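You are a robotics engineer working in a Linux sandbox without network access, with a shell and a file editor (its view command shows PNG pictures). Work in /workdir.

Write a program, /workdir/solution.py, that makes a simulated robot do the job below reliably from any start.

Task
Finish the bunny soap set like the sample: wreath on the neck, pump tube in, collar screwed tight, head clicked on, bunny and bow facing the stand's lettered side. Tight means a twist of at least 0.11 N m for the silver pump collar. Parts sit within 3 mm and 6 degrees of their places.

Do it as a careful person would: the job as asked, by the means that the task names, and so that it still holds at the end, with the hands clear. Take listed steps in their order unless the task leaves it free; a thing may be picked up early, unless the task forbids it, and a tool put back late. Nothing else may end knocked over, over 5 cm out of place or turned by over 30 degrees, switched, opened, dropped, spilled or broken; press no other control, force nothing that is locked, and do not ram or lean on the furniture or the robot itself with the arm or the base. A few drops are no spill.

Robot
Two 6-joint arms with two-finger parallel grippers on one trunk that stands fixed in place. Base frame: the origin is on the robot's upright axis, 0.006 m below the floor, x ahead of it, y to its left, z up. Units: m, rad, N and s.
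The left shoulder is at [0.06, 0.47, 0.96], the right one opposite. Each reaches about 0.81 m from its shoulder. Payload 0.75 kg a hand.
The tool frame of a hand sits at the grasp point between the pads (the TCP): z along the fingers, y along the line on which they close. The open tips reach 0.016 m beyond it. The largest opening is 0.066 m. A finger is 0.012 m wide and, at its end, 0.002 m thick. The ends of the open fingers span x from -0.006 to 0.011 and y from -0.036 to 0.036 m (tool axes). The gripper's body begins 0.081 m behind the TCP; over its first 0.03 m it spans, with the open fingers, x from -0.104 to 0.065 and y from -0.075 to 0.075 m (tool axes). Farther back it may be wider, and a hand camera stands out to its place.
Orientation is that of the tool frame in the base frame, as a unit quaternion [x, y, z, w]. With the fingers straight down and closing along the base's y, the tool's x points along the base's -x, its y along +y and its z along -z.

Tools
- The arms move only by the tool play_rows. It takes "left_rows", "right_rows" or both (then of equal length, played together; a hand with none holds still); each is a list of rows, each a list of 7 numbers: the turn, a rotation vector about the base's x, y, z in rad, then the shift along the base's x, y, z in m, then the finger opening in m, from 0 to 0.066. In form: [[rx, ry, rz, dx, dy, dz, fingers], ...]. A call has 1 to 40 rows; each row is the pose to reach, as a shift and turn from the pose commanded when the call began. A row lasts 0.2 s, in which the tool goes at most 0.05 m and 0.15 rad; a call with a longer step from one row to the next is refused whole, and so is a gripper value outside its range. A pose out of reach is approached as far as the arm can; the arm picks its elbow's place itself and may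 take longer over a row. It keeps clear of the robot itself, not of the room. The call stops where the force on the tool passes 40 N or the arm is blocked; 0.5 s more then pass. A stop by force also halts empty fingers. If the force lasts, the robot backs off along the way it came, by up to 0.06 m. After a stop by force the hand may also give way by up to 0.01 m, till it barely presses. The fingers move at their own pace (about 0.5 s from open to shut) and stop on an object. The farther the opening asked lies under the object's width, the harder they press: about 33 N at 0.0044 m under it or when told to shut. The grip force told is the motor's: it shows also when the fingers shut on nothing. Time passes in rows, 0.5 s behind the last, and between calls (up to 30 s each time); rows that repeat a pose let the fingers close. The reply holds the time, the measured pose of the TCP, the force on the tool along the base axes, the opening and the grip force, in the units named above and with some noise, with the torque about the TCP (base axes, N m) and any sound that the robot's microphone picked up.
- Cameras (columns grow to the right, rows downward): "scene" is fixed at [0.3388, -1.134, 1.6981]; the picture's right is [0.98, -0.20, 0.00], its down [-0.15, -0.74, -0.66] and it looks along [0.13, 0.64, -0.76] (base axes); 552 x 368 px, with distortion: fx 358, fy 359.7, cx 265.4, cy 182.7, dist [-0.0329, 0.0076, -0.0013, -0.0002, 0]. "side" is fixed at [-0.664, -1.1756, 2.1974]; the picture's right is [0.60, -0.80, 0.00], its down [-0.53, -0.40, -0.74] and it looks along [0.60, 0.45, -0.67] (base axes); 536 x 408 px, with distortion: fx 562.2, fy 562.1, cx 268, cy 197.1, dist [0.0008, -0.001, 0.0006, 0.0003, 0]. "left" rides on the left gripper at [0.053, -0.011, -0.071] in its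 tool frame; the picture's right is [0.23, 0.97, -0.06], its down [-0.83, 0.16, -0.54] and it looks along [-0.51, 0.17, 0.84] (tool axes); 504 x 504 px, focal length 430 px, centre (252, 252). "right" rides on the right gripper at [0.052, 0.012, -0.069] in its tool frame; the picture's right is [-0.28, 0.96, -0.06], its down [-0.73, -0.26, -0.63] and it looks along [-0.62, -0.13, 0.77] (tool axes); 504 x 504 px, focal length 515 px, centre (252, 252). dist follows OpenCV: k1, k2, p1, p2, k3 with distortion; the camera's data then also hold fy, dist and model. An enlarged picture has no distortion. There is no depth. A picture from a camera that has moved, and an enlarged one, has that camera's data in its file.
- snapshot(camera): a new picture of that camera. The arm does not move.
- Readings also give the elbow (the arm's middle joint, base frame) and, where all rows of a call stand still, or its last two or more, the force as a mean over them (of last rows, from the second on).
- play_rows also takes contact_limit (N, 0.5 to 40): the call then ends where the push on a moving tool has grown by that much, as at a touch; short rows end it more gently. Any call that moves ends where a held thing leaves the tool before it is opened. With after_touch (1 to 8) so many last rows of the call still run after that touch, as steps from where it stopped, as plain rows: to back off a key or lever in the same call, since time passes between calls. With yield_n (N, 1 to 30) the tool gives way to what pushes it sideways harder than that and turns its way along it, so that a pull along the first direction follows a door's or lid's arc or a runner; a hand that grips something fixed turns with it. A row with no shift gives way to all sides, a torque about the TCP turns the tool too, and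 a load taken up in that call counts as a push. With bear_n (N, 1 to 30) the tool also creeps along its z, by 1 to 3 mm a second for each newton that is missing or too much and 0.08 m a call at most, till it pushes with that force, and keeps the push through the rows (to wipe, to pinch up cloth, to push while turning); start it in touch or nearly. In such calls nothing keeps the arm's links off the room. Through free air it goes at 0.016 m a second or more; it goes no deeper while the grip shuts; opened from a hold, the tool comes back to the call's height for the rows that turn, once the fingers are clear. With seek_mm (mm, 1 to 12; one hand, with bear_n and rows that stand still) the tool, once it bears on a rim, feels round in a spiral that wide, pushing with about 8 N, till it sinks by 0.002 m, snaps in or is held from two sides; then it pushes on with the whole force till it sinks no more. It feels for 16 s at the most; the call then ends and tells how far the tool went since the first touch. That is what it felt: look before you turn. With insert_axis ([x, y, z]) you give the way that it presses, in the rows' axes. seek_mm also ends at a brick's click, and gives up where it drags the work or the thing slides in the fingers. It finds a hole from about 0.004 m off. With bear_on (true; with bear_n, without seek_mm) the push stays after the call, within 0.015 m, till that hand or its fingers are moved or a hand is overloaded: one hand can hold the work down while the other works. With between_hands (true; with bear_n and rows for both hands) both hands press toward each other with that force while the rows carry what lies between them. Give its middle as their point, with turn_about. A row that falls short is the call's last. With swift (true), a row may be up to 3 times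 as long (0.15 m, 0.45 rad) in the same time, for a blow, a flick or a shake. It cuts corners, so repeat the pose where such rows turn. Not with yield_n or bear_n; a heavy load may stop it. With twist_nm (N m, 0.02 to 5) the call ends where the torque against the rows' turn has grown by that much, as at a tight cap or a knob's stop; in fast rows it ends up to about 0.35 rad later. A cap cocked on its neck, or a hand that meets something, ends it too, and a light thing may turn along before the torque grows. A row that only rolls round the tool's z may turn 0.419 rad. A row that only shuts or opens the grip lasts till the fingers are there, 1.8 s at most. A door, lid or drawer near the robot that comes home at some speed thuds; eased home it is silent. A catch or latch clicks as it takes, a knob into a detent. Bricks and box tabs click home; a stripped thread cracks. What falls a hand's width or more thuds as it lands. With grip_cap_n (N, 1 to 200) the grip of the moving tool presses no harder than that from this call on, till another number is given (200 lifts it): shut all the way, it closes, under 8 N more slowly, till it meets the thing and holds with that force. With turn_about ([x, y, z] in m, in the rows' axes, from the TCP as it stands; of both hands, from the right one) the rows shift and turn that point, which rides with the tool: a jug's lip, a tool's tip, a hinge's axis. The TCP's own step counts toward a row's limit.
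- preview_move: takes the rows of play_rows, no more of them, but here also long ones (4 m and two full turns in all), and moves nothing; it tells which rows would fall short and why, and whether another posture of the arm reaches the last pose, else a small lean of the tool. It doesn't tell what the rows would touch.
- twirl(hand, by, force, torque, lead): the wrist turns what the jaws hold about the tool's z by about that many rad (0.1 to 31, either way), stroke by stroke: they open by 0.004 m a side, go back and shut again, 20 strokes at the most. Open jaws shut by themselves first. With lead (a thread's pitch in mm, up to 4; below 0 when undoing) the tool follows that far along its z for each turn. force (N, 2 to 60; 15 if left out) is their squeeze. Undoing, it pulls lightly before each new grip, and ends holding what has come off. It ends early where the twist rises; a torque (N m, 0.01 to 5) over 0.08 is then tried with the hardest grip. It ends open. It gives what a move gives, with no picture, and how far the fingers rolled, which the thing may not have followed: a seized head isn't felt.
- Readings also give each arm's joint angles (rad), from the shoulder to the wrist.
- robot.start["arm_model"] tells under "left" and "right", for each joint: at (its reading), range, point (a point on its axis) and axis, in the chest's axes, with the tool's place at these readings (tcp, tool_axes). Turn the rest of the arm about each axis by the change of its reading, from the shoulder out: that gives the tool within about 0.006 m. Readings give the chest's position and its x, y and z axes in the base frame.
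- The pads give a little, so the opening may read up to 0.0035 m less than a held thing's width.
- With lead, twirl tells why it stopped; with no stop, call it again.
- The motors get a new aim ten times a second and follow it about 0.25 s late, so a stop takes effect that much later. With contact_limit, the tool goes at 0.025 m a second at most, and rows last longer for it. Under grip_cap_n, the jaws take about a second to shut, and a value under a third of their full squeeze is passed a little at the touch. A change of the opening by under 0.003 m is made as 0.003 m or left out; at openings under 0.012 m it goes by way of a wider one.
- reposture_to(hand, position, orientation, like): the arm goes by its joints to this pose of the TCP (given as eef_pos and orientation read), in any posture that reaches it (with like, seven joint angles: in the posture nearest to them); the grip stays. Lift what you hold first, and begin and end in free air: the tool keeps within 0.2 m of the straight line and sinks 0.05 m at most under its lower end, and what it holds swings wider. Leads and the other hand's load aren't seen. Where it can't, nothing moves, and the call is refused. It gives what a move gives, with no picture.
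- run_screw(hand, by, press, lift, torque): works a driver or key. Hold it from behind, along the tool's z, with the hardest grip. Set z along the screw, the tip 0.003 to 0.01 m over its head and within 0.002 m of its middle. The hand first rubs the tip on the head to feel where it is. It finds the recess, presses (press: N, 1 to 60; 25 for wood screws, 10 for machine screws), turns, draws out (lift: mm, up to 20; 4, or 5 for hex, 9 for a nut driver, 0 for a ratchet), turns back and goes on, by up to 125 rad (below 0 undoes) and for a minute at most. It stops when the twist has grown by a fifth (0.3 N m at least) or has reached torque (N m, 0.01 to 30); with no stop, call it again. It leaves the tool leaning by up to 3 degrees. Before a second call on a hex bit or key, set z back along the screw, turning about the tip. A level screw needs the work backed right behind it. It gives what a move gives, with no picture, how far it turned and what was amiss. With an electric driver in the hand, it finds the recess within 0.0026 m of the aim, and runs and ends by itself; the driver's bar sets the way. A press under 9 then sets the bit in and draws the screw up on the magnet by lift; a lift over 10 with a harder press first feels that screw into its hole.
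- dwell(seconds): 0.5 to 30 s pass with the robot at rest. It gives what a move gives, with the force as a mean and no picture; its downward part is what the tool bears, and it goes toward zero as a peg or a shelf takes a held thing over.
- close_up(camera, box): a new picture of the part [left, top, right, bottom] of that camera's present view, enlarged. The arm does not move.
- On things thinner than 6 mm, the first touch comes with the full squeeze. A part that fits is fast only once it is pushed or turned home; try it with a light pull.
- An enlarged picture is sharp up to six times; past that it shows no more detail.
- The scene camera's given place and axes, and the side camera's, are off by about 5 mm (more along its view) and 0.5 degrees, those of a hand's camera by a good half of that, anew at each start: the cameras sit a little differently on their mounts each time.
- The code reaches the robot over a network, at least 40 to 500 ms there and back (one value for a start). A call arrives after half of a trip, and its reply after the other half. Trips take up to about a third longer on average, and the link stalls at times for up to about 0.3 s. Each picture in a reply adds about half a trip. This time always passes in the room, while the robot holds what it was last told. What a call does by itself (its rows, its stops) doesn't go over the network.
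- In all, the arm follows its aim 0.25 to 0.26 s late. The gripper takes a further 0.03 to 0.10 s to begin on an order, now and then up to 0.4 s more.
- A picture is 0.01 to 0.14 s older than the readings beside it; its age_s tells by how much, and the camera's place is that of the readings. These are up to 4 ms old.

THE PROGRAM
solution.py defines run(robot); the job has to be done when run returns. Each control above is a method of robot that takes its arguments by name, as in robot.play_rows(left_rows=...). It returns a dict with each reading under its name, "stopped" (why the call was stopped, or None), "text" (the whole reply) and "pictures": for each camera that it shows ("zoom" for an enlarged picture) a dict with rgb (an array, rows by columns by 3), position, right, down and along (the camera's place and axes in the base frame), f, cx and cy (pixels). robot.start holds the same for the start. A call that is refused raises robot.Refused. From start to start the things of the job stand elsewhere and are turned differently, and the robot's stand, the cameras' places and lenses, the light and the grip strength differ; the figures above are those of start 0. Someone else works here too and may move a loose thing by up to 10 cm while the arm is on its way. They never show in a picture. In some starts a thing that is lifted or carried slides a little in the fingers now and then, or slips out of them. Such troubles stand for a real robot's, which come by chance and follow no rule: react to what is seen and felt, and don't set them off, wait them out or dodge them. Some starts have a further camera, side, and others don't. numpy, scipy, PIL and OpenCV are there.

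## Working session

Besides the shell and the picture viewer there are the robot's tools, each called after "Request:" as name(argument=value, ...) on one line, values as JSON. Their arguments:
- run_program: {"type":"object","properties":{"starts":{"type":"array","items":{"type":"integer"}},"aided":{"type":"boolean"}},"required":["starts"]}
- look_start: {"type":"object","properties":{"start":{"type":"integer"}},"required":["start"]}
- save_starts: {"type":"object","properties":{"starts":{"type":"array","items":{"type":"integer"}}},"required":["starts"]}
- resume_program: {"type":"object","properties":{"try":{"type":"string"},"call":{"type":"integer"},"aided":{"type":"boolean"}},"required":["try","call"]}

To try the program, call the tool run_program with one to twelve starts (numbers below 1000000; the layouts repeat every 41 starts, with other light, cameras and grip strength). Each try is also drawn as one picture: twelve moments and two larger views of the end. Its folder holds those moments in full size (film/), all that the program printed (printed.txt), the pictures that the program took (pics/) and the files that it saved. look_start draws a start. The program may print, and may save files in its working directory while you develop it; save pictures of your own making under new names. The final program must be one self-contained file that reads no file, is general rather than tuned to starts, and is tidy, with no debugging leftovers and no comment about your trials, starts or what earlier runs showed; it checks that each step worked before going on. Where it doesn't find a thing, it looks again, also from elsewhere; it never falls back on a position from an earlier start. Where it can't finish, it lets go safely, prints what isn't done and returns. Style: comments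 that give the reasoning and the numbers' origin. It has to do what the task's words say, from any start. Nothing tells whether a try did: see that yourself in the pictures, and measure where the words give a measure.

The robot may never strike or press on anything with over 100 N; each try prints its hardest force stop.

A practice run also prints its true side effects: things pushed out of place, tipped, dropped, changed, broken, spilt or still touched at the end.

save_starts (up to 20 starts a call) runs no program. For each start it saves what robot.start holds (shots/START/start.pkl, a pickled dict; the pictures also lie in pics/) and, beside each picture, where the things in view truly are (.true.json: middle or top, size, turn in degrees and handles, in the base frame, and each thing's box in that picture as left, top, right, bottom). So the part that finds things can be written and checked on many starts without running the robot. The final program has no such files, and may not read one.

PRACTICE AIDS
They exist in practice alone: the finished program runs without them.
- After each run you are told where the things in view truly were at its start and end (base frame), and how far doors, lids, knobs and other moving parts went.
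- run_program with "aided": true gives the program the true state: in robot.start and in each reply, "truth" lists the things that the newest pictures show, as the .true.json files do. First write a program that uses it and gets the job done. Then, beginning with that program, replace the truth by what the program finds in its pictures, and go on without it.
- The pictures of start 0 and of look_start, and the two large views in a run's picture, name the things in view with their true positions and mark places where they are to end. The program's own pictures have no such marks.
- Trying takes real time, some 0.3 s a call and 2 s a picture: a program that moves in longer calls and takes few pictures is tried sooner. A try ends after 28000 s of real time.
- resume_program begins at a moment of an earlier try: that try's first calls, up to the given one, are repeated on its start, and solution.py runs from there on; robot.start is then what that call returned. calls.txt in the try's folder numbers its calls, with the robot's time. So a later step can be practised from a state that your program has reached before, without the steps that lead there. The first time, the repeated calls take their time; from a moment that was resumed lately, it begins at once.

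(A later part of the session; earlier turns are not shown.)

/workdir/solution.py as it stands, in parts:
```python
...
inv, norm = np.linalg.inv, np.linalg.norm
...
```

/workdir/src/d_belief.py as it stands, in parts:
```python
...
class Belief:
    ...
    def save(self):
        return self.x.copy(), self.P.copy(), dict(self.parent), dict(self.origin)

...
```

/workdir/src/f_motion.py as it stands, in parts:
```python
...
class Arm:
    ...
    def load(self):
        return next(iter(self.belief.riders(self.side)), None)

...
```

```bash
cd /workdir && python3 - <<'E'
from PIL import Image, ImageDraw
import glob,os
def sheet(fs,out,n=4,s=400):
    im=Image.new('RGB',(n*s,((len(fs)+n-1)//n)*s))
    for i,f in enumerate(fs):
        p=Image.open(f).convert('RGB'); p.thumbnail((s,s)); ImageDraw.Draw(p).text((4,4),os.path.basename(f),fill='yellow'); im.paste(p,((i%n)*s,(i//n)*s))
    im.save(out)
fs=sorted(glob.glob('runs/061_start35/pics/*.png'))
fs=[f for f in fs if 179<=int(os.path.basename(f)[:3])<=201]
sheet(fs[:9],'/tmp/s35b.png',3,440)
E
cat src/g_plan.py | sed -n 1,120p
```

```text
# ----------------------------------------------------------------------------------------------
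# Choosing grasps, places and viewpoints
# ----------------------------------------------------------------------------------------------

HEADINGS = np.arange(24) * 15 * DEG
PITCHES = np.arange(-4, 6) * 12 * DEG  # the hand leans toward its camera (+) or away from it
ALL_ROUND = range(24)
HARD = 200  # the grip_cap_n that lifts the cap

# Height of the fingers' ends and of what they pass on the way down (nominal mm), squeeze (N), and the
# width between the pads for each of the HEADINGS at which loops and spout are out of the way. The
# squeeze is modest, since hard fingers flick away what slips from them.
Grip = namedtuple('Grip', 'tips top force widths')
GRIPS = {
    'wreath': Grip(1, 12, 8, dict.fromkeys(ALL_ROUND, 58.4)),
    'tube': Grip(5, 37, 12, dict.fromkeys(ALL_ROUND, 14.8)),
    'collar': Grip(5, 16, 15, dict.fromkeys(ALL_ROUND, 33.3)),
    'bow': Grip(2, 14, 8, {6: 23, 18: 23, 0: 29.3, 12: 29.3}),
    'head': Grip(5, 18, 15, dict.fromkeys((23, 0, 1, 11, 12, 13), 22)),
    'soap': Grip(10, 20, 6, {0: 35.4, 12: 35.4, 6: 50, 18: 50}),
    'bottle': Grip(116.5, NECK_TOP, 15, dict.fromkeys(ALL_ROUND, 25.2)),
    'fallen bottle': Grip(18, 58, HARD, {0: 55}),
    'fallen soap': Grip(11, 36, 6, {0: 50, 12: 50}),
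}
STOPOVER = 3  # the cost of setting a part down on its way
LEEWAY = 3.5 * MM  # between an open finger and the part
OPEN_HAND = hand_points(WIDEST)

# Heights over its place (nominal mm) at which a part is about to meet a rim, 5 mm before it does,
# and how well it has to be centred there (mm).
GATES = {'wreath': [(27, .4)], 'tube': [(122, 1.5), (36, .5)], 'collar': [(49, 1.5), (13, .4)],
         'bow': [(38, 1.5), (16, .4)], 'head': [(11, .3)], 'soap': [(12, .4)], 'bottle': [(11, .4)]}

# Where a part is to go: on what, at which pose (a function, as the belief keeps improving), and
# by which of the HEADINGS it may be turned from that.
Target = namedtuple('Target', 'onto at turns')
Move = namedtuple('Move', 'cost side heading pitch turn')


def leaning(heading, pitch):
    return about_z(heading) @ about_y(-pitch) @ DOWN


def beyond_reach(places, side):
    """How far places lie beyond where that arm works at ease with its fingers straight down."""
    return np.maximum(norm((places - SHOULDER[side])[:, :2], axis=1) - .53, 0)


def likeliest(places, doubt):
    """Eight places that lie well apart, those of least doubt first."""
    places = places[np.argsort(doubt)]
    for _ in range(8):
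        if len(places):
            yield places[0]
            places = places[norm(places - places[0], axis=1) > .025]


class Planner:
    """Rates the ways to do a step. A cost of 1 is about as bad as a hand that leans by 30 degrees."""

    def __init__(self, belief, eyes, arms):
        self.belief, self.eyes, self.arms = belief, eyes, arms
        self.failed = []  # (part, Move) that did not work out
        self.field = None  # the hull of where the things stood at first; a stray part may lie among the supplies
        self.handle = 'bottle'  # the topmost part that is fast on the bottle

    def grip(self, name):
        if name == 'bow' and self.belief.parent['head']:
            return GRIPS[name]._replace(top=39)  # the fingers pass the head too
        if name != 'bottle' or self.handle == 'bottle':
            return GRIPS[name]
        grip, height = GRIPS[self.handle], SEATS[self.handle][1][2]
        tips = -2 if self.handle == 'head' else grip.tips  # all of the head lies between the pads
        return grip._replace(tips=tips + height, top=max(grip.top + height, 163))

    def width(self, name, heading):
        return self.grip(name).widths[heading] * self.belief.mm

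    def opening(self, name, heading=0):
        return min(self.width(name, heading) + 2 * LEEWAY, WIDEST)

    def lift(self, name):
        """How high over its place a part is taken before and after it is carried."""
        if name == 'bottle' or name in LYING:
            return .028
        return max(GATES[name][0][0] * self.belief.mm + .01, self.gate(name) + .02)

    def gate(self, name):
        """How far over their grasp the fingers are 5 mm clear of the part."""
        return (self.grip(name).top - self.grip(name).tips) * self.belief.mm + 5 * MM

    def grasp(self, name, heading, pitch):
        """The tool's pose in the part's axes: the middle of the pads' ends on the part's axis."""
        G = leaning(HEADINGS[heading], PITCHES[pitch]) @ pose(-np.array([3.2, 0, 14]) * MM)
        lowest = moved(G, np.array(finger(1, 0, 16)) * MM)[:, 2].min()
        middle = -3.1 if name == 'bow' and heading in (0, 12) else 0  # between ring and knot
        return pose(np.array([0, middle, self.grip(name).tips]) * self.belief.mm - UP * lowest) @ G

    def side_hold(self, place, heading):
        """Round the belly. Any lower, and the camera would sweep the table; any higher or steeper,
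        and the bracket would be in the way of the hand that screws."""
        return pose(place) @ self.belief.up(BELLY_GRIP) @ leaning(heading, 80 * DEG) @ pose((-.0032, 0, -.012))

    def strain(self, obstacles, poses, points, bent=1):
        """The cost of working between these poses: of little room, and of joints near their ends."""
        qs = [self.arms[obstacles.side].reaches(T, bent=bent) for T in poses]
        if any(q is None for q in qs) or np.ptp(qs, axis=0).max() > 1.5:
            return np.inf
        gaps = np.min([obstacles.gaps(T, q, points) for T, q in zip(poses, qs)], 0)
        angles = np.array(qs) * [1, 1, 1, 1, bent, 1]
        near_end = np.maximum(1 - np.minimum(angles - LOWEST, HIGHEST - angles).min(0) / .25, 0)
        near_end[2] += max(1.05 - angles[:, 2].min(), 0) * 2  # a nearly straight elbow moves in jerks
        return np.sum(8 * np.exp(-gaps / (4 * MM))) + np.sum(near_end ** 2) if gaps.min() > -MM else np.inf

    def costs(self, name, T, turns=(0,), hand=hand_points):
        """Of each turn, arm, heading and pitch, with the part at the pose T and turned so."""
        costs, known = np.full((len(turns), 2, len(HEADINGS), len(PITCHES)), np.inf), {}
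        for k, side in enumerate(SIGN):
```

View /tmp/s35b.png

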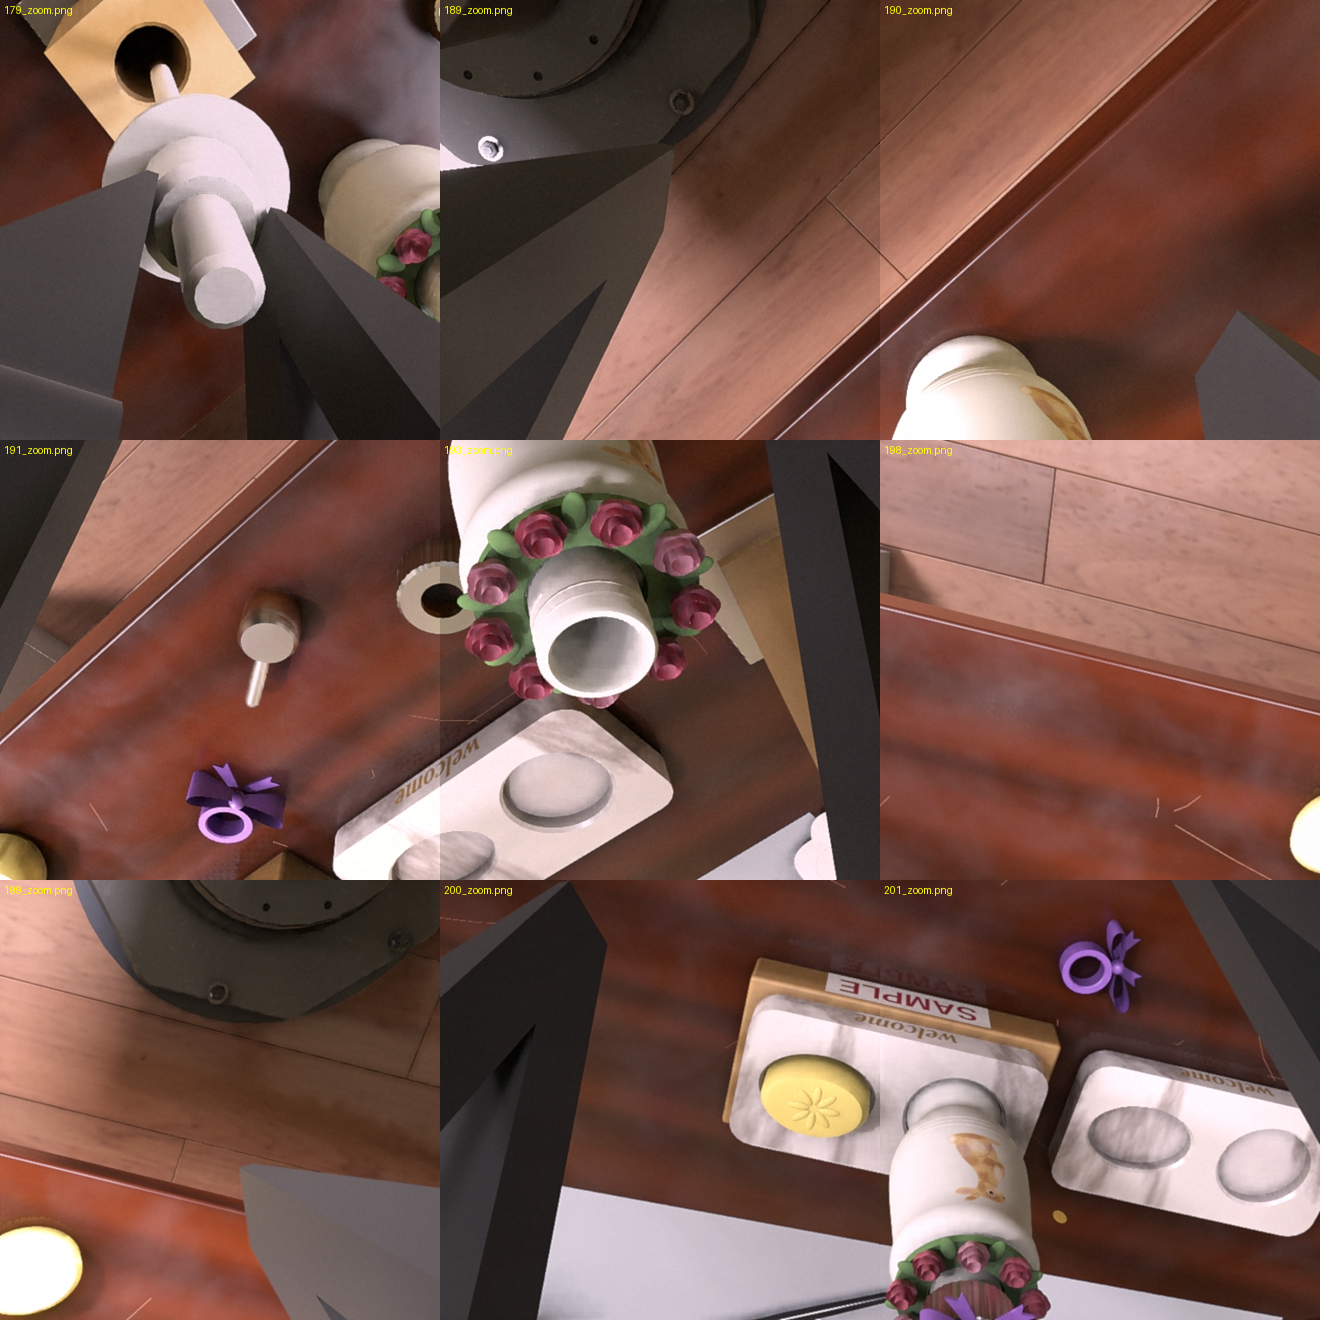

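```bash
cd /workdir; md5sum solution.py; grep -n -E "open\(|truth|pickle|\.json|imwrite|savez" solution.py; python3 - <<'E'
import numpy as np
# true end poses as reported: stand, bottle, wreath, tube, collar, bow yaw, head yaw, soap
D={34:((.473,.076,.768,-78),(.467,.106,.827,-79),(.467,.105,.870),(.467,.105,.850),(.467,.106,.883),(-76,.896),(-77,.919),(.479,.047,.778,103)),
36:((.538,.059,.778,-95),(.542,.094,.845,-96),(.543,.094,.894),(.542,.094,.871),(.542,.094,.909),(-97,.924),(-96,.948),(.534,.026,.789,86)),
37:((.520,.026,.774,-88),(.519,.062,.842,-88),(.518,.061,.891),(.518,.061,.868),(.519,.062,.905),(-88,.921),(-87,.945),(.523,-.010,.786,93)),
38:((.444,.004,.771,-79),(.438,.037,.838,-79),(.439,.037,.887),(.438,.037,.864),(.438,.037,.901),(-83,.916),(-79,.942),(.450,-.031,.782,101)),
39:((.419,.098,.776,-78),(.412,.131,.841,-78),(.413,.131,.888),(.412,.131,.866),(.412,.131,.902),(-81,.916),(-79,.939),(.426,.065,.788,102)),
40:((.434,.090,.760,-80),(.427,.124,.828,-79),(.427,.124,.877),(.428,.124,.853),(.427,.124,.891),(-80,.906),(-80,.930),(.441,.056,.772,-81))}
for k,(st,b,w,t,c,bow,h,so) in D.items():
    s=(w[2]-st[2])/(.0012+.1098); a=np.radians(st[3]); u=np.array([np.cos(a),np.sin(a)]); foot=st[2]+.0012*s
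    eb=np.linalg.norm(np.array(b[:2])-st[:2]+.0327*s*u)*1e3; es=np.linalg.norm(np.array(so[:2])-st[:2]-.0333*s*u)*1e3
    z=lambda v,n:(v-foot-n*s/1e3)*1e3
    print(k,f's={s:.2f} bottle {eb:.1f}mm {b[3]-st[3]}deg soap {es:.1f}mm {(so[3]-st[3]+90)%180-90}deg dz collar {z(c[2],122.9):.1f} bow {z(bow[1],137.6):.1f} head {z(h[1],160.4):.1f} yaw bow {bow[0]-st[3]} head {h[0]-st[3]}')
E
```

```text
112438b4231b541dae171060a7a11ef1  solution.py
34 s=0.92 bottle 0.7mm -1deg soap 1.0mm 1deg dz collar 1.0 bow 0.5 head 2.5 yaw bow 2 head 1
36 s=1.05 bottle 1.4mm -1deg soap 1.9mm 1deg dz collar 1.3 bow 0.9 head 1.1 yaw bow -2 head -1
37 s=1.05 bottle 1.6mm 0deg soap 2.0mm 1deg dz collar 0.2 bow 0.7 head 0.7 yaw bow 0 head 1
38 s=1.05 bottle 0.8mm 0deg soap 1.1mm 0deg dz collar 0.3 bow -0.1 head 2.1 yaw bow -4 head 0
39 s=1.01 bottle 0.7mm 0deg soap 0.1mm 0deg dz collar 0.8 bow -0.1 head -0.1 yaw bow -3 head -1
40 s=1.05 bottle 1.0mm 1deg soap 1.1mm -1deg dz collar 0.2 bow -0.3 head -0.3 yaw bow 0 head 0
```

```bash
cd /workdir && cat ev.py | head -60; grep -h -i "click" runs/059_start21/dev.txt | head; ls runs/059_start21
```

```text
# ev.py runs...: true final errors (aided runs); bottle, soap against the stand; the rest against the stand too
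import pickle,sys,numpy as np
w=lambda a,p=360:(a+p/2)%p-p/2
for run in sys.argv[1:]:
    try: d=pickle.load(open(run+'/log.pkl','rb'));T={}
    except Exception: continue
    for r in [d['start']]+[l[2] for l in d['log']]:
        for t in r.get('truth') or []:
            if t['name'] not in('soap dispenser bottle','paint bottle'): T[t['name'].split()[-1]]=t
    S=T['stand'];s=S['size'][0]/.1403;a=np.radians(S['yaw']);R=np.array([[np.cos(a),np.sin(a)],[-np.sin(a),np.cos(a)]]);o=[]
    for n,(x,y,z) in dict(bottle=(-32.7,0,9),soap=(33.3,0,9),wreath=(-32.7,0,114),collar=(-32.7,0,124.9),bow=(-32.7,-3.4,140.9),head=(-17.95,0,161.5)).items():
        t=T[n];e=R@(np.array(t['centre'][:2])-S['centre'][:2])*1e3-np.array([x,y])*s;dz=(t['foot_top_z'][0]-S['foot_top_z'][0])*1e3-z*s
        o.append(f"{n[:3]} {e[0]:.1f},{e[1]:.1f},{dz:.1f}"+(f" y{w(t['yaw']-S['yaw'],180 if n=='soap' else 360):.0f}" if n not in('wreath','collar') else '')+(f" t{t['tilt']:.0f}" if t['tilt'] else ''))
    if abs(float(o[0].split()[1].split(',')[0]))<20: print(run[5:8]+run[14:],*o,sep='|')
452 CHECKPOINT head_clicked
476 DONE head clicked ('bottle', 0.399, 0.165, 0.755, -173.0, 0) ('head', 0.385, 0.163, 0.901, -173.0, 0)
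calls.txt
cp_all_parts_in_t.pkl
cp_bottle_on_the_.pkl
cp_bottle_within_.pkl
cp_bow_on.pkl
cp_collar_on.pkl
cp_collar_screwed.pkl
cp_head_clicked.pkl
cp_head_on.pkl
cp_pump_tube_in.pkl
cp_soap_on_the_st.pkl
cp_wreath_on_the_.pkl
dev.txt
film
film.png
fits.pkl
log.pkl
pics
printed.txt
solution.py
```

```bash
cd /workdir && python3 - <<'E'
import pickle,glob,numpy as np
for run in sorted(glob.glob('runs/05[179]_start*')):
    try: d=pickle.load(open(run+'/log.pkl','rb'))
    except Exception: continue
    T={};before=None;heard=False
    for r in [d['start']]+[l[2] for l in d['log']]:
        if 'click' in str(r.get('heard') or '') and not heard:
            heard=True; before=T['head']['centre'][2]-T['collar']['centre'][2]
        for t in r.get('truth') or []:
            if t['name'] not in('soap dispenser bottle','paint bottle'): T[t['name'].split()[-1]]=t
    s=T['stand']['size'][0]/.1403
    if heard: print(run,f"s={s:.2f} excess before click {before*1e3-37.5*s:.1f}, at end {(T['head']['centre'][2]-T['collar']['centre'][2])*1e3-37.5*s:.1f}",T['head']['tilt'],T['head']['centre'])
E
python3 - <<'E'
from PIL import Image, ImageDraw
import glob,os
fs=[]
for r in (34,38,39):
    fs+=sorted(glob.glob(f'/workdir/runs/061_start{r}/pics/*.png'))[-9:-4]
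n,s=5,380
im=Image.new('RGB',(n*s,3*s))
for i,f in enumerate(fs):
    p=Image.open(f).convert('RGB').rotate(180); p.thumbnail((s,s)); ImageDraw.Draw(p).text((4,4),f[18:],fill='yellow'); im.paste(p,((i%n)*s,(i//n)*s))
im.save('/tmp/heads.png')
E
```

```text
(no output)
```

View /tmp/heads.png

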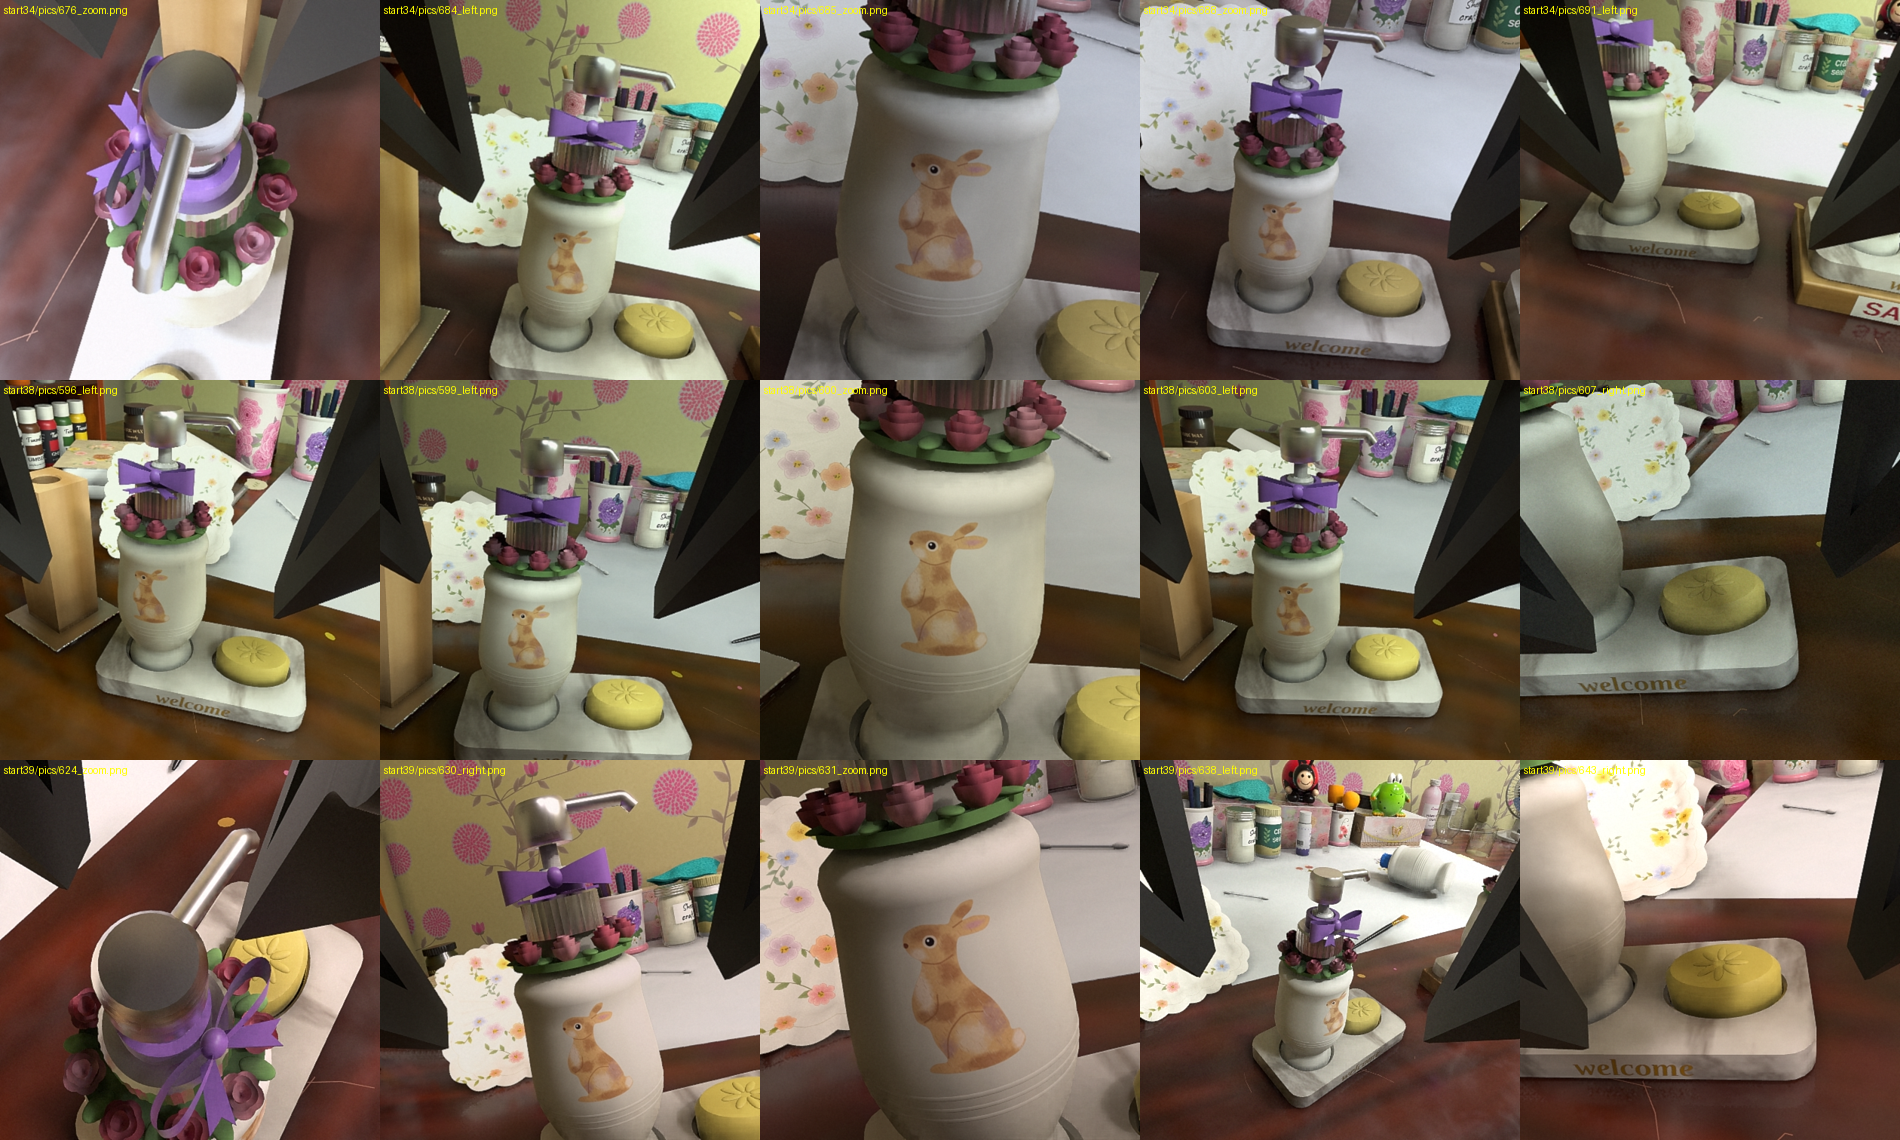

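```bash
cd /workdir && python3 - <<'E'
import pickle,glob,numpy as np,collections,re
C=collections.Counter()
for run in sorted(glob.glob('runs/05[179]_start*')):
    try: d=pickle.load(open(run+'/log.pkl','rb'))
    except Exception as e: print(run,repr(e)); continue
    T={};ev=[]
    for i,r in enumerate([d['start']]+[l[2] for l in d['log']]):
        h=r.get('heard')
        if h:
            C[str(h)]+=1
            if 'head' in T and 'collar' in T:
                s=T['stand']['size'][0]/.1403
                ev.append((i,str(h)[:40],round((T['head']['centre'][2]-T['collar']['centre'][2])*1e3-37.5*s,1)))
        for t in r.get('truth') or []:
            if t['name'] not in('soap dispenser bottle','paint bottle'): T[t['name'].split()[-1]]=t
    s=T['stand']['size'][0]/.1403
    print(run[5:],f"s={s:.2f} end {(T['head']['centre'][2]-T['collar']['centre'][2])*1e3-37.5*s:.1f} tilt {T['head']['tilt']}",[e for e in ev if 0<e[2]<12])
print(C)
E
```

```text
051_start103 s=0.96 end 0.2 tilt 0 [(493, 'snap', 5.2)]
051_start205 s=0.93 end -34.0 tilt 0 []
051_start208 s=0.93 end -9.7 tilt 78 []
051_start210 s=1.08 end -0.4 tilt 1 [(429, 'snap', 4.6)]
051_start216 s=0.94 end -0.3 tilt 1 [(488, 'snap', 4.7)]
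051_start217 s=0.94 end 0.7 tilt 1 [(457, 'snap', 3.7)]
051_start219 s=1.08 end -0.4 tilt 0 [(464, 'snap', 4.6)]
051_start231 s=0.98 end 0.1 tilt 2 [(466, 'snap', 4.1)]
057_start205 s=0.93 end -1.0 tilt 2 [(649, 'snap', 5.0)]
057_start214 s=1.01 end 0.0 tilt 0 [(472, 'snap', 4.0)]
057_start215 s=0.97 end 0.6 tilt 0 [(462, 'snap', 4.6)]
057_start218 s=0.98 end 0.1 tilt 0 [(387, 'snap', 5.1)]
057_start220 s=0.97 end 0.6 tilt 2 [(433, 'snap', 4.6)]
057_start221 s=0.96 end 1.2 tilt 1 [(508, 'snap', 4.2)]
057_start222 s=1.03 end 0.5 tilt 0 [(442, 'snap', 3.5)]
057_start223 s=0.96 end 2.2 tilt 0 [(383, 'snap', 4.2)]
059_start130 s=1.01 end 1.0 tilt 0 [(595, 'snap', 4.0)]
059_start135 s=0.94 end -0.3 tilt 1 [(486, 'snap', 3.7)]
059_start175 s=0.94 end -0.3 tilt 0 [(470, 'snap', 4.7)]
059_start205 s=0.93 end -0.0 tilt 0 [(480, 'snap', 5.0)]
059_start21 s=0.96 end 0.2 tilt 0 [(468, 'snap', 5.2)]
059_start223 s=0.96 end 0.2 tilt 1 [(406, 'snap', 5.2)]
059_start62 s=0.96 end 0.2 tilt 1 [(447, 'snap', 4.2)]
059_start88 s=1.00 end 0.6 tilt 2 [(482, 'snap', 4.6)]
Counter({'snap': 22, 'thud, thud': 1, 'thud': 1})
```

```bash
cd /workdir && grep -n -A22 "def press" src/f_motion.py; python3 - <<'E'
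def show(run,a,b):
    L=[l.split() for l in open(f'/workdir/runs/{run}/calls.txt')]
    print(run,' '.join(f"{L[i][0]}:{L[i][3][0]}{float(L[i][1])-float(L[i-1][1]):.1f}" for i in range(a,min(b,len(L)))))
show('059_start21',415,460)
show('061_start34',470,580)
show('061_start38',410,500)
E
python3 - <<'E'
import pickle
d=pickle.load(open('/workdir/runs/059_start21/log.pkl','rb'))
for i in range(455,472):
    l=d['log'][i]; print(i+1,l[0],l[2].get('time'),l[2].get('heard'))
E
```

```text
339:    def press(self, newtons, over=None):
340-        """Pushes down harder by that much, without the soft wrist bending away; and, if it has
341-        crept aside, most of the way back over the given pose."""
342-        q = self.q
343-        if over is not None:
344-            q = q + .7 * (self.solve(raised(over, self.pose[2, 3] - over[2, 3])) - self.solve(self.pose))
345-        return self.send([q] * 2, self.bias - newtons * arm_jacobian(self.side, self.q)[5] / self.STIFFNESS)
346-
347-    def roll(self, angle, step=.14, lead=0., **options):
348-        """Turns about the tool's own axis, sinking by `lead` for each full turn."""
349-        sinking = (self.solve(raised(self.pose, -lead)) - self.solve(self.pose)) / (2 * np.pi)
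350-        change = (sinking + SIGN[self.side] * np.eye(6)[5]) * angle
351-        return self.send(np.linspace(self.q, self.q + change, int(abs(angle) / step) + 2)[1:], **options)
352-
353-    def points(self):
354-        """The hand and its load, in the tool's axes."""
355-        belief = self.belief
356-        return np.vstack([hand_points(self.posture.opening)] + [
357-            moved(belief.between(self.side, name), bulk_points(name) * belief.mm)
358-            for name in belief.riders(self.side)])
359-
360-    def travel(self, goal):
361-        """Each leg is a call of its own, so that no corner is cut; fast only where there is room."""
059_start21 416:p1.2 417:c0.3 418:p1.7 419:p1.4 420:p1.2 421:p2.0 422:p1.4 423:p1.8 424:c0.3 425:p3.8 426:p1.2 427:c0.3 428:c1.1 429:p2.1 430:p1.2 431:c0.3 432:c1.1 433:p1.6 434:p1.0 435:p1.0 436:p1.1 437:p1.2 438:p1.0 439:p1.4 440:p1.2 441:p1.0 442:c0.2 443:c1.2 444:p1.9 445:p1.2 446:c0.3 447:c1.1 448:p1.6 449:p1.1 450:p1.6 451:p1.6 452:c0.3 453:p2.3 454:p3.2 455:p1.2 456:c0.3 457:p3.5 458:p1.2 459:p1.0 460:c0.4
061_start34 471:c0.3 472:p1.5 473:p1.1 474:p1.5 475:p1.4 476:p1.5 477:p1.9 478:p1.4 479:p1.9 480:c0.4 481:p4.7 482:p1.3 483:c0.4 484:c1.3 485:p2.3 486:p1.3 487:c0.4 488:c1.3 489:p1.9 490:p1.1 491:p1.0 492:p1.1 493:p1.1 494:p1.0 495:p1.5 496:p1.1 497:c0.4 498:c1.3 499:p2.1 500:p1.4 501:p1.5 502:c0.4 503:c1.5 504:p2.1 505:p1.3 506:p1.0 507:p1.1 508:p1.9 509:p1.7 510:c0.4 511:p3.1 512:p3.7 513:p1.2 514:c0.4 515:p3.2 516:p1.2 517:p1.3 518:c0.4 519:p1.9 520:p1.0 521:p1.1 522:p1.1 523:p1.2 524:p1.1 525:p1.1 526:p1.3 527:p1.2 528:p1.3 529:p1.3 530:p1.3 531:p1.2 532:p1.3 533:p1.3 534:p1.7 535:p1.5 536:p2.5 537:p1.3 538:p1.9 539:c0.4 540:c1.4 541:p3.9 542:p1.5 543:p6.3 544:p2.1 545:c0.4 546:p2.0 547:p1.1 548:c0.4 549:p1.8 550:p1.1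 551:p1.1 552:p1.4 553:p1.5 554:p1.1 555:p2.1 556:p1.8 557:c0.4 558:p2.6 559:p6.3 560:p1.3 561:c0.3 562:s1.5 563:p1.8 564:p1.2 565:c0.4 566:s1.4 567:p1.4 568:p1.1 569:p1.1 570:p1.0 571:p1.1 572:p1.4 573:p1.3 574:p1.7 575:p1.7 576:s0.3 577:p3.6 578:p5.5 579:p1.3 580:p1.7
061_start38 411:p1.0 412:p1.1 413:p1.0 414:p1.5 415:p1.3 416:p2.1 417:p1.1 418:p1.6 419:c0.2 420:c1.1 421:p2.3 422:p2.0 423:p1.0 424:p5.0 425:p1.1 426:c0.1 427:p1.5 428:p0.9 429:c0.1 430:p1.5 431:p0.8 432:p1.1 433:p1.3 434:p1.2 435:p1.7 436:p1.7 437:c0.1 438:p2.7 439:p6.7 440:p1.1 441:c0.1 442:s1.0 443:p1.6 444:p1.0 445:c0.1 446:s0.9 447:p1.2 448:p0.8 449:p0.9 450:p0.9 451:p0.9 452:p1.2 453:p1.1 454:p1.0 455:p2.4 456:p1.4 457:s0.2 458:p4.0 459:p3.4 460:p1.2 461:p4.8 462:p1.0 463:s0.3 464:c0.9 465:p4.8 466:p1.0 467:c0.2 468:c1.0 469:p3.3 470:p7.7 471:p1.1 472:c0.2 473:p1.8 474:p1.0 475:c0.2 476:p1.6 477:p1.3 478:p1.2 479:p1.3 480:p1.1 481:p1.8 482:p1.3 483:p1.5 484:s0.2 485:p7.0 486:p1.1 487:p3.4 488:p1.0 489:p2.3 490:s0.2 491:c1.8 492:c0.5 493:c0.5 494:p1.2 495:p0.9 496:s0.2 497:c1.6 498:c0.6 499:c0.4 500:p1.1
456 close_up None None
457 play_rows 752.5 None
458 play_rows 753.7 None
459 play_rows 754.7 None
460 close_up None None
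461 play_rows 757.3 None
462 play_rows 758.3 None
463 play_rows 759.5 None
464 play_rows 760.7 None
465 play_rows 761.9 None
466 play_rows 763.1 None
467 play_rows 764.4 None
468 play_rows 765.6 snap
469 play_rows 766.8 None
470 play_rows 768.4 None
471 play_rows 769.8 None
472 play_rows 772.2 None
```

```bash
cd /workdir && python3 - <<'E'
L=[l.split() for l in open('/workdir/runs/061_start38/calls.txt')]
print(' '.join(f"{L[i][0]}:{L[i][3][0]}{float(L[i][1])-float(L[i-1][1]):.1f}" for i in range(385,422)))
E
cp solution.py final_solution.py && md5sum final_solution.py
cat > solution.py <<'E'
def run(robot):
    print(robot.start.get('heard'))
    print(robot.start['text'][:900])
E
```

```text
386:p0.8 387:p0.9 388:p0.9 389:p0.8 390:p1.3 391:p1.3 392:p0.8 393:p0.9 394:p1.5 395:p1.4 396:c0.2 397:p2.6 398:p2.1 399:p1.1 400:c0.1 401:p3.4 402:p1.5 403:p0.9 404:c0.2 405:p2.0 406:p1.0 407:p1.1 408:p1.0 409:p1.1 410:p1.1 411:p1.0 412:p1.1 413:p1.0 414:p1.5 415:p1.3 416:p2.1 417:p1.1 418:p1.6 419:c0.2 420:c1.1 421:p2.3 422:p2.0
112438b4231b541dae171060a7a11ef1  final_solution.py
```

Request:
resume_program(try="061_start34", call=532)

```text
start 34: the program ran to its end; ended at 931 s after 0 calls; force stops 0; side effects: set head is still touched; picture: runs/062_start34/film.png
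truly, at the start (base frame, m): marble soap stand middle [0.473, 0.076, 0.768], turned -78.0 degrees; small bunny bottle middle [0.403, 0.278, 0.819], turned -94.0 degrees; paper rose wreath middle [0.318, 0.186, 0.766], turned -106.0 degrees; white pump tube middle [0.428, 0.202, 0.836], turned 114.0 degrees; purple satin bow middle [0.331, 0.013, 0.767], turned -60.0 degrees; oval guest soap middle [0.353, 0.102, 0.77], turned -114.0 degrees; silver pump collar middle [0.352, -0.059, 0.768], turned -37.0 degrees; silver pump head middle [0.349, -0.194, 0.769], turned 64.0 degrees; tall pump holder middle [0.428, 0.202, 0.816], turned -82.0 degrees; sample soap set middle [0.472, -0.087, 0.854], turned -86.0 degrees; scalloped paper plate middle [0.629, 0.194, 0.809], turned -64.0 degrees; sealed sequin box middle [0.5, 0.403, 0.776], turned -50.0 degrees; black plastic tray middle [0.5, 0.403, 0.766], turned -50.0 degrees; wrapped napkin pack middle [0.661, 0.208, 0.809], turned -63.0 degrees; glitter jar lid middle [0.435, 0.536, 0.878], turned -93.0 degrees
truly, at the end (base frame, m): marble soap stand middle [0.473, 0.076, 0.768], turned -78.0 degrees; small bunny bottle middle [0.308, 0.2, 0.819], turned 73.0 degrees; paper rose wreath middle [0.307, 0.201, 0.862], turned -29.0 degrees; white pump tube middle [0.307, 0.201, 0.842], turned 129.0 degrees; purple satin bow middle [0.31, 0.202, 0.888], turned 74.0 degrees; oval guest soap middle [0.353, 0.102, 0.77], turned -114.0 degrees; silver pump collar middle [0.307, 0.201, 0.875], turned -105.0 degrees; silver pump head middle [0.31, 0.215, 0.911], turned 74.0 degrees; tall pump holder middle [0.428, 0.202, 0.816], turned -82.0 degrees; sealed sequin box middle [0.5, 0.403, 0.776], turned -50.0 degrees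; black plastic tray middle [0.5, 0.403, 0.766], turned -50.0 degrees; sample soap set middle [0.472, -0.087, 0.854], turned -86.0 degrees; scalloped paper plate middle [0.629, 0.194, 0.809], turned -64.0 degrees; glitter jar lid middle [0.435, 0.536, 0.878], turned -93.0 degrees; wrapped napkin pack middle [0.661, 0.208, 0.809], turned -63.0 degrees; glitter jar middle [0.435, 0.536, 0.821], turned -93.0 degrees
snap
time: 930.5
left_eef_pos: [0.3059, 0.1955, 0.9362]
left_orientation: [0.395, 0.918, -0.025, -0.004]
left_contact_force: [3.5, -3.4, 19.1]
left_wrist_torque: [0.27, 0.06, -0.04]
left_opening: 0.0059
left_gripper_force: 0.3
left_joint angles: [0.813, 0.101, 0.0, 1.869, 0.052, 1.161, -0.019]
left_elbow: [0.1222, 0.4049, 1.2521]
right_eef_pos: [0.325, -0.3608, 1.0523]
right_orientation: [-0.188, 0.982, 0.016, -0.014]
right_contact_force: [-0.3, 0.6, 2.4]
right_wrist_torque: [-0.13, 0.15, -0.02]
right_opening: 0.0271
right_gripper_force: 0.1
right_joint angles: [0.365, -0.225, 0.0, 1.843, 0.037, 1.546, -0.016]
right_elbow: [0.052, -0.4732, 1.2661]
left joints allow a turn about the tool's z of: [2.967, -2.967]
chest position: [-0.0001, -0.0002, 0.9601]
chest axes: [[1.0, 0.0, 0.0001], [0.0, 1.0, 0.0001], [-0.0001, -0.0001, 1.0]]
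heard: snap
```

Request:
resume_program(try="061_start38", call=412)

```text
start 38: the program ran to its end; ended at 607 s after 0 calls; force stops 0; side effects: set head is still touched; picture: runs/063_start38/film.png
truly, at the start (base frame, m): marble soap stand middle [0.444, 0.004, 0.771], turned -79.0 degrees; small bunny bottle middle [0.427, 0.274, 0.829], turned 61.0 degrees; paper rose wreath middle [0.36, 0.132, 0.768], turned -21.0 degrees; white pump tube middle [0.452, 0.14, 0.848], turned 74.0 degrees; purple satin bow middle [0.349, -0.101, 0.769], turned -56.0 degrees; oval guest soap middle [0.317, -0.204, 0.773], turned -62.0 degrees; silver pump collar middle [0.332, 0.032, 0.771], turned -101.0 degrees; silver pump head middle [0.358, -0.012, 0.772], turned 20.0 degrees; tall pump holder middle [0.452, 0.14, 0.825], turned -103.0 degrees; sample soap set middle [0.426, -0.241, 0.868], turned -93.0 degrees; scalloped paper plate middle [0.637, 0.128, 0.811], turned -68.0 degrees; sealed sequin box middle [0.568, 0.332, 0.777], turned -61.0 degrees; black plastic tray middle [0.568, 0.332, 0.768], turned -61.0 degrees; wrapped napkin pack middle [0.665, 0.137, 0.809], turned -67.0 degrees; glitter jar lid middle [0.499, 0.483, 0.886], turned -132.0 degrees; paint bottle cap middle [0.621, 0.431, 0.996], turned -18.0 degrees
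truly, at the end (base frame, m): marble soap stand middle [0.444, 0.004, 0.771], turned -79.0 degrees; small bunny bottle middle [0.357, 0.182, 0.829], turned 167.0 degrees; paper rose wreath middle [0.356, 0.182, 0.878], turned 82.0 degrees; white pump tube middle [0.357, 0.182, 0.854], turned -49.0 degrees; purple satin bow middle [0.357, 0.187, 0.907], turned 167.0 degrees; oval guest soap middle [0.317, -0.204, 0.773], turned -62.0 degrees; silver pump collar middle [0.356, 0.182, 0.892], turned -45.0 degrees; silver pump head middle [0.341, 0.186, 0.932], turned 167.0 degrees; tall pump holder middle [0.452, 0.14, 0.825], turned -103.0 degrees; sample soap set middle [0.426, -0.241, 0.868], turned -93.0 degrees; sealed sequin box middle [0.568, 0.332, 0.777], turned -61.0 degrees; scalloped paper plate middle [0.637, 0.128, 0.811], turned -68.0 degrees; black plastic tray middle [0.568, 0.332, 0.768], turned -61.0 degrees; glitter jar lid middle [0.499, 0.483, 0.886], turned -132.0 degrees; wrapped napkin pack middle [0.665, 0.137, 0.809], turned -67.0 degrees; glitter jar middle [0.499, 0.483, 0.826], turned -132.0 degrees
snap
time: 606.5
left_eef_pos: [0.3599, 0.1802, 0.9561]
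left_orientation: [0.38, 0.925, 0.01, -0.001]
left_contact_force: [3.4, -2.4, 16.0]
left_wrist_torque: [0.04, -0.09, 0.0]
left_opening: 0.007
left_gripper_force: 0.2
left_joint angles: [0.777, 0.244, 0.0, 1.6, -0.019, 1.307, 0.002]
left_elbow: [0.1531, 0.3791, 1.237]
right_eef_pos: [0.3304, -0.3568, 1.0541]
right_orientation: [-0.19, 0.982, 0.01, 0.004]
right_contact_force: [0.4, 0.5, 1.4]
right_wrist_torque: [-0.01, 0.14, -0.01]
right_opening: 0.0661
right_gripper_force: 0.1
right_joint angles: [0.384, -0.223, 0.0, 1.834, 0.017, 1.522, 0.002]
right_elbow: [0.0521, -0.473, 1.266]
left joints allow a turn about the tool's z of: [2.967, -2.967]
chest position: [-0.0001, 0.0001, 0.9601]
chest axes: [[1.0, 0.0, 0.0001], [0.0, 1.0, 0.0001], [-0.0001, -0.0001, 1.0]]
head pan, tilt: [0.337, 0.979]
heard: snap
```

```bash
cd /workdir && cp final_solution.py solution.py && md5sum solution.py runs/061_start40/solution.py runs/060_start27/solution.py && python3 -c "import solution; print(solution.run)"; tail -n2 runs/060_start*/printed.txt | grep -v '^$' | paste - -
```

```text
112438b4231b541dae171060a7a11ef1  solution.py
112438b4231b541dae171060a7a11ef1  runs/061_start40/solution.py
112438b4231b541dae171060a7a11ef1  runs/060_start27/solution.py
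<function run at 0x7f6eee86ce00>
==> runs/060_start27/printed.txt <==	The soap set is finished.
==> runs/060_start28/printed.txt <==	The soap set is finished.
==> runs/060_start29/printed.txt <==	The soap set is finished.
==> runs/060_start30/printed.txt <==	The soap set is finished.
==> runs/060_start31/printed.txt <==	The soap set is finished.
==> runs/060_start32/printed.txt <==	The soap set is finished.
==> runs/060_start33/printed.txt <==	The soap set is finished.
```

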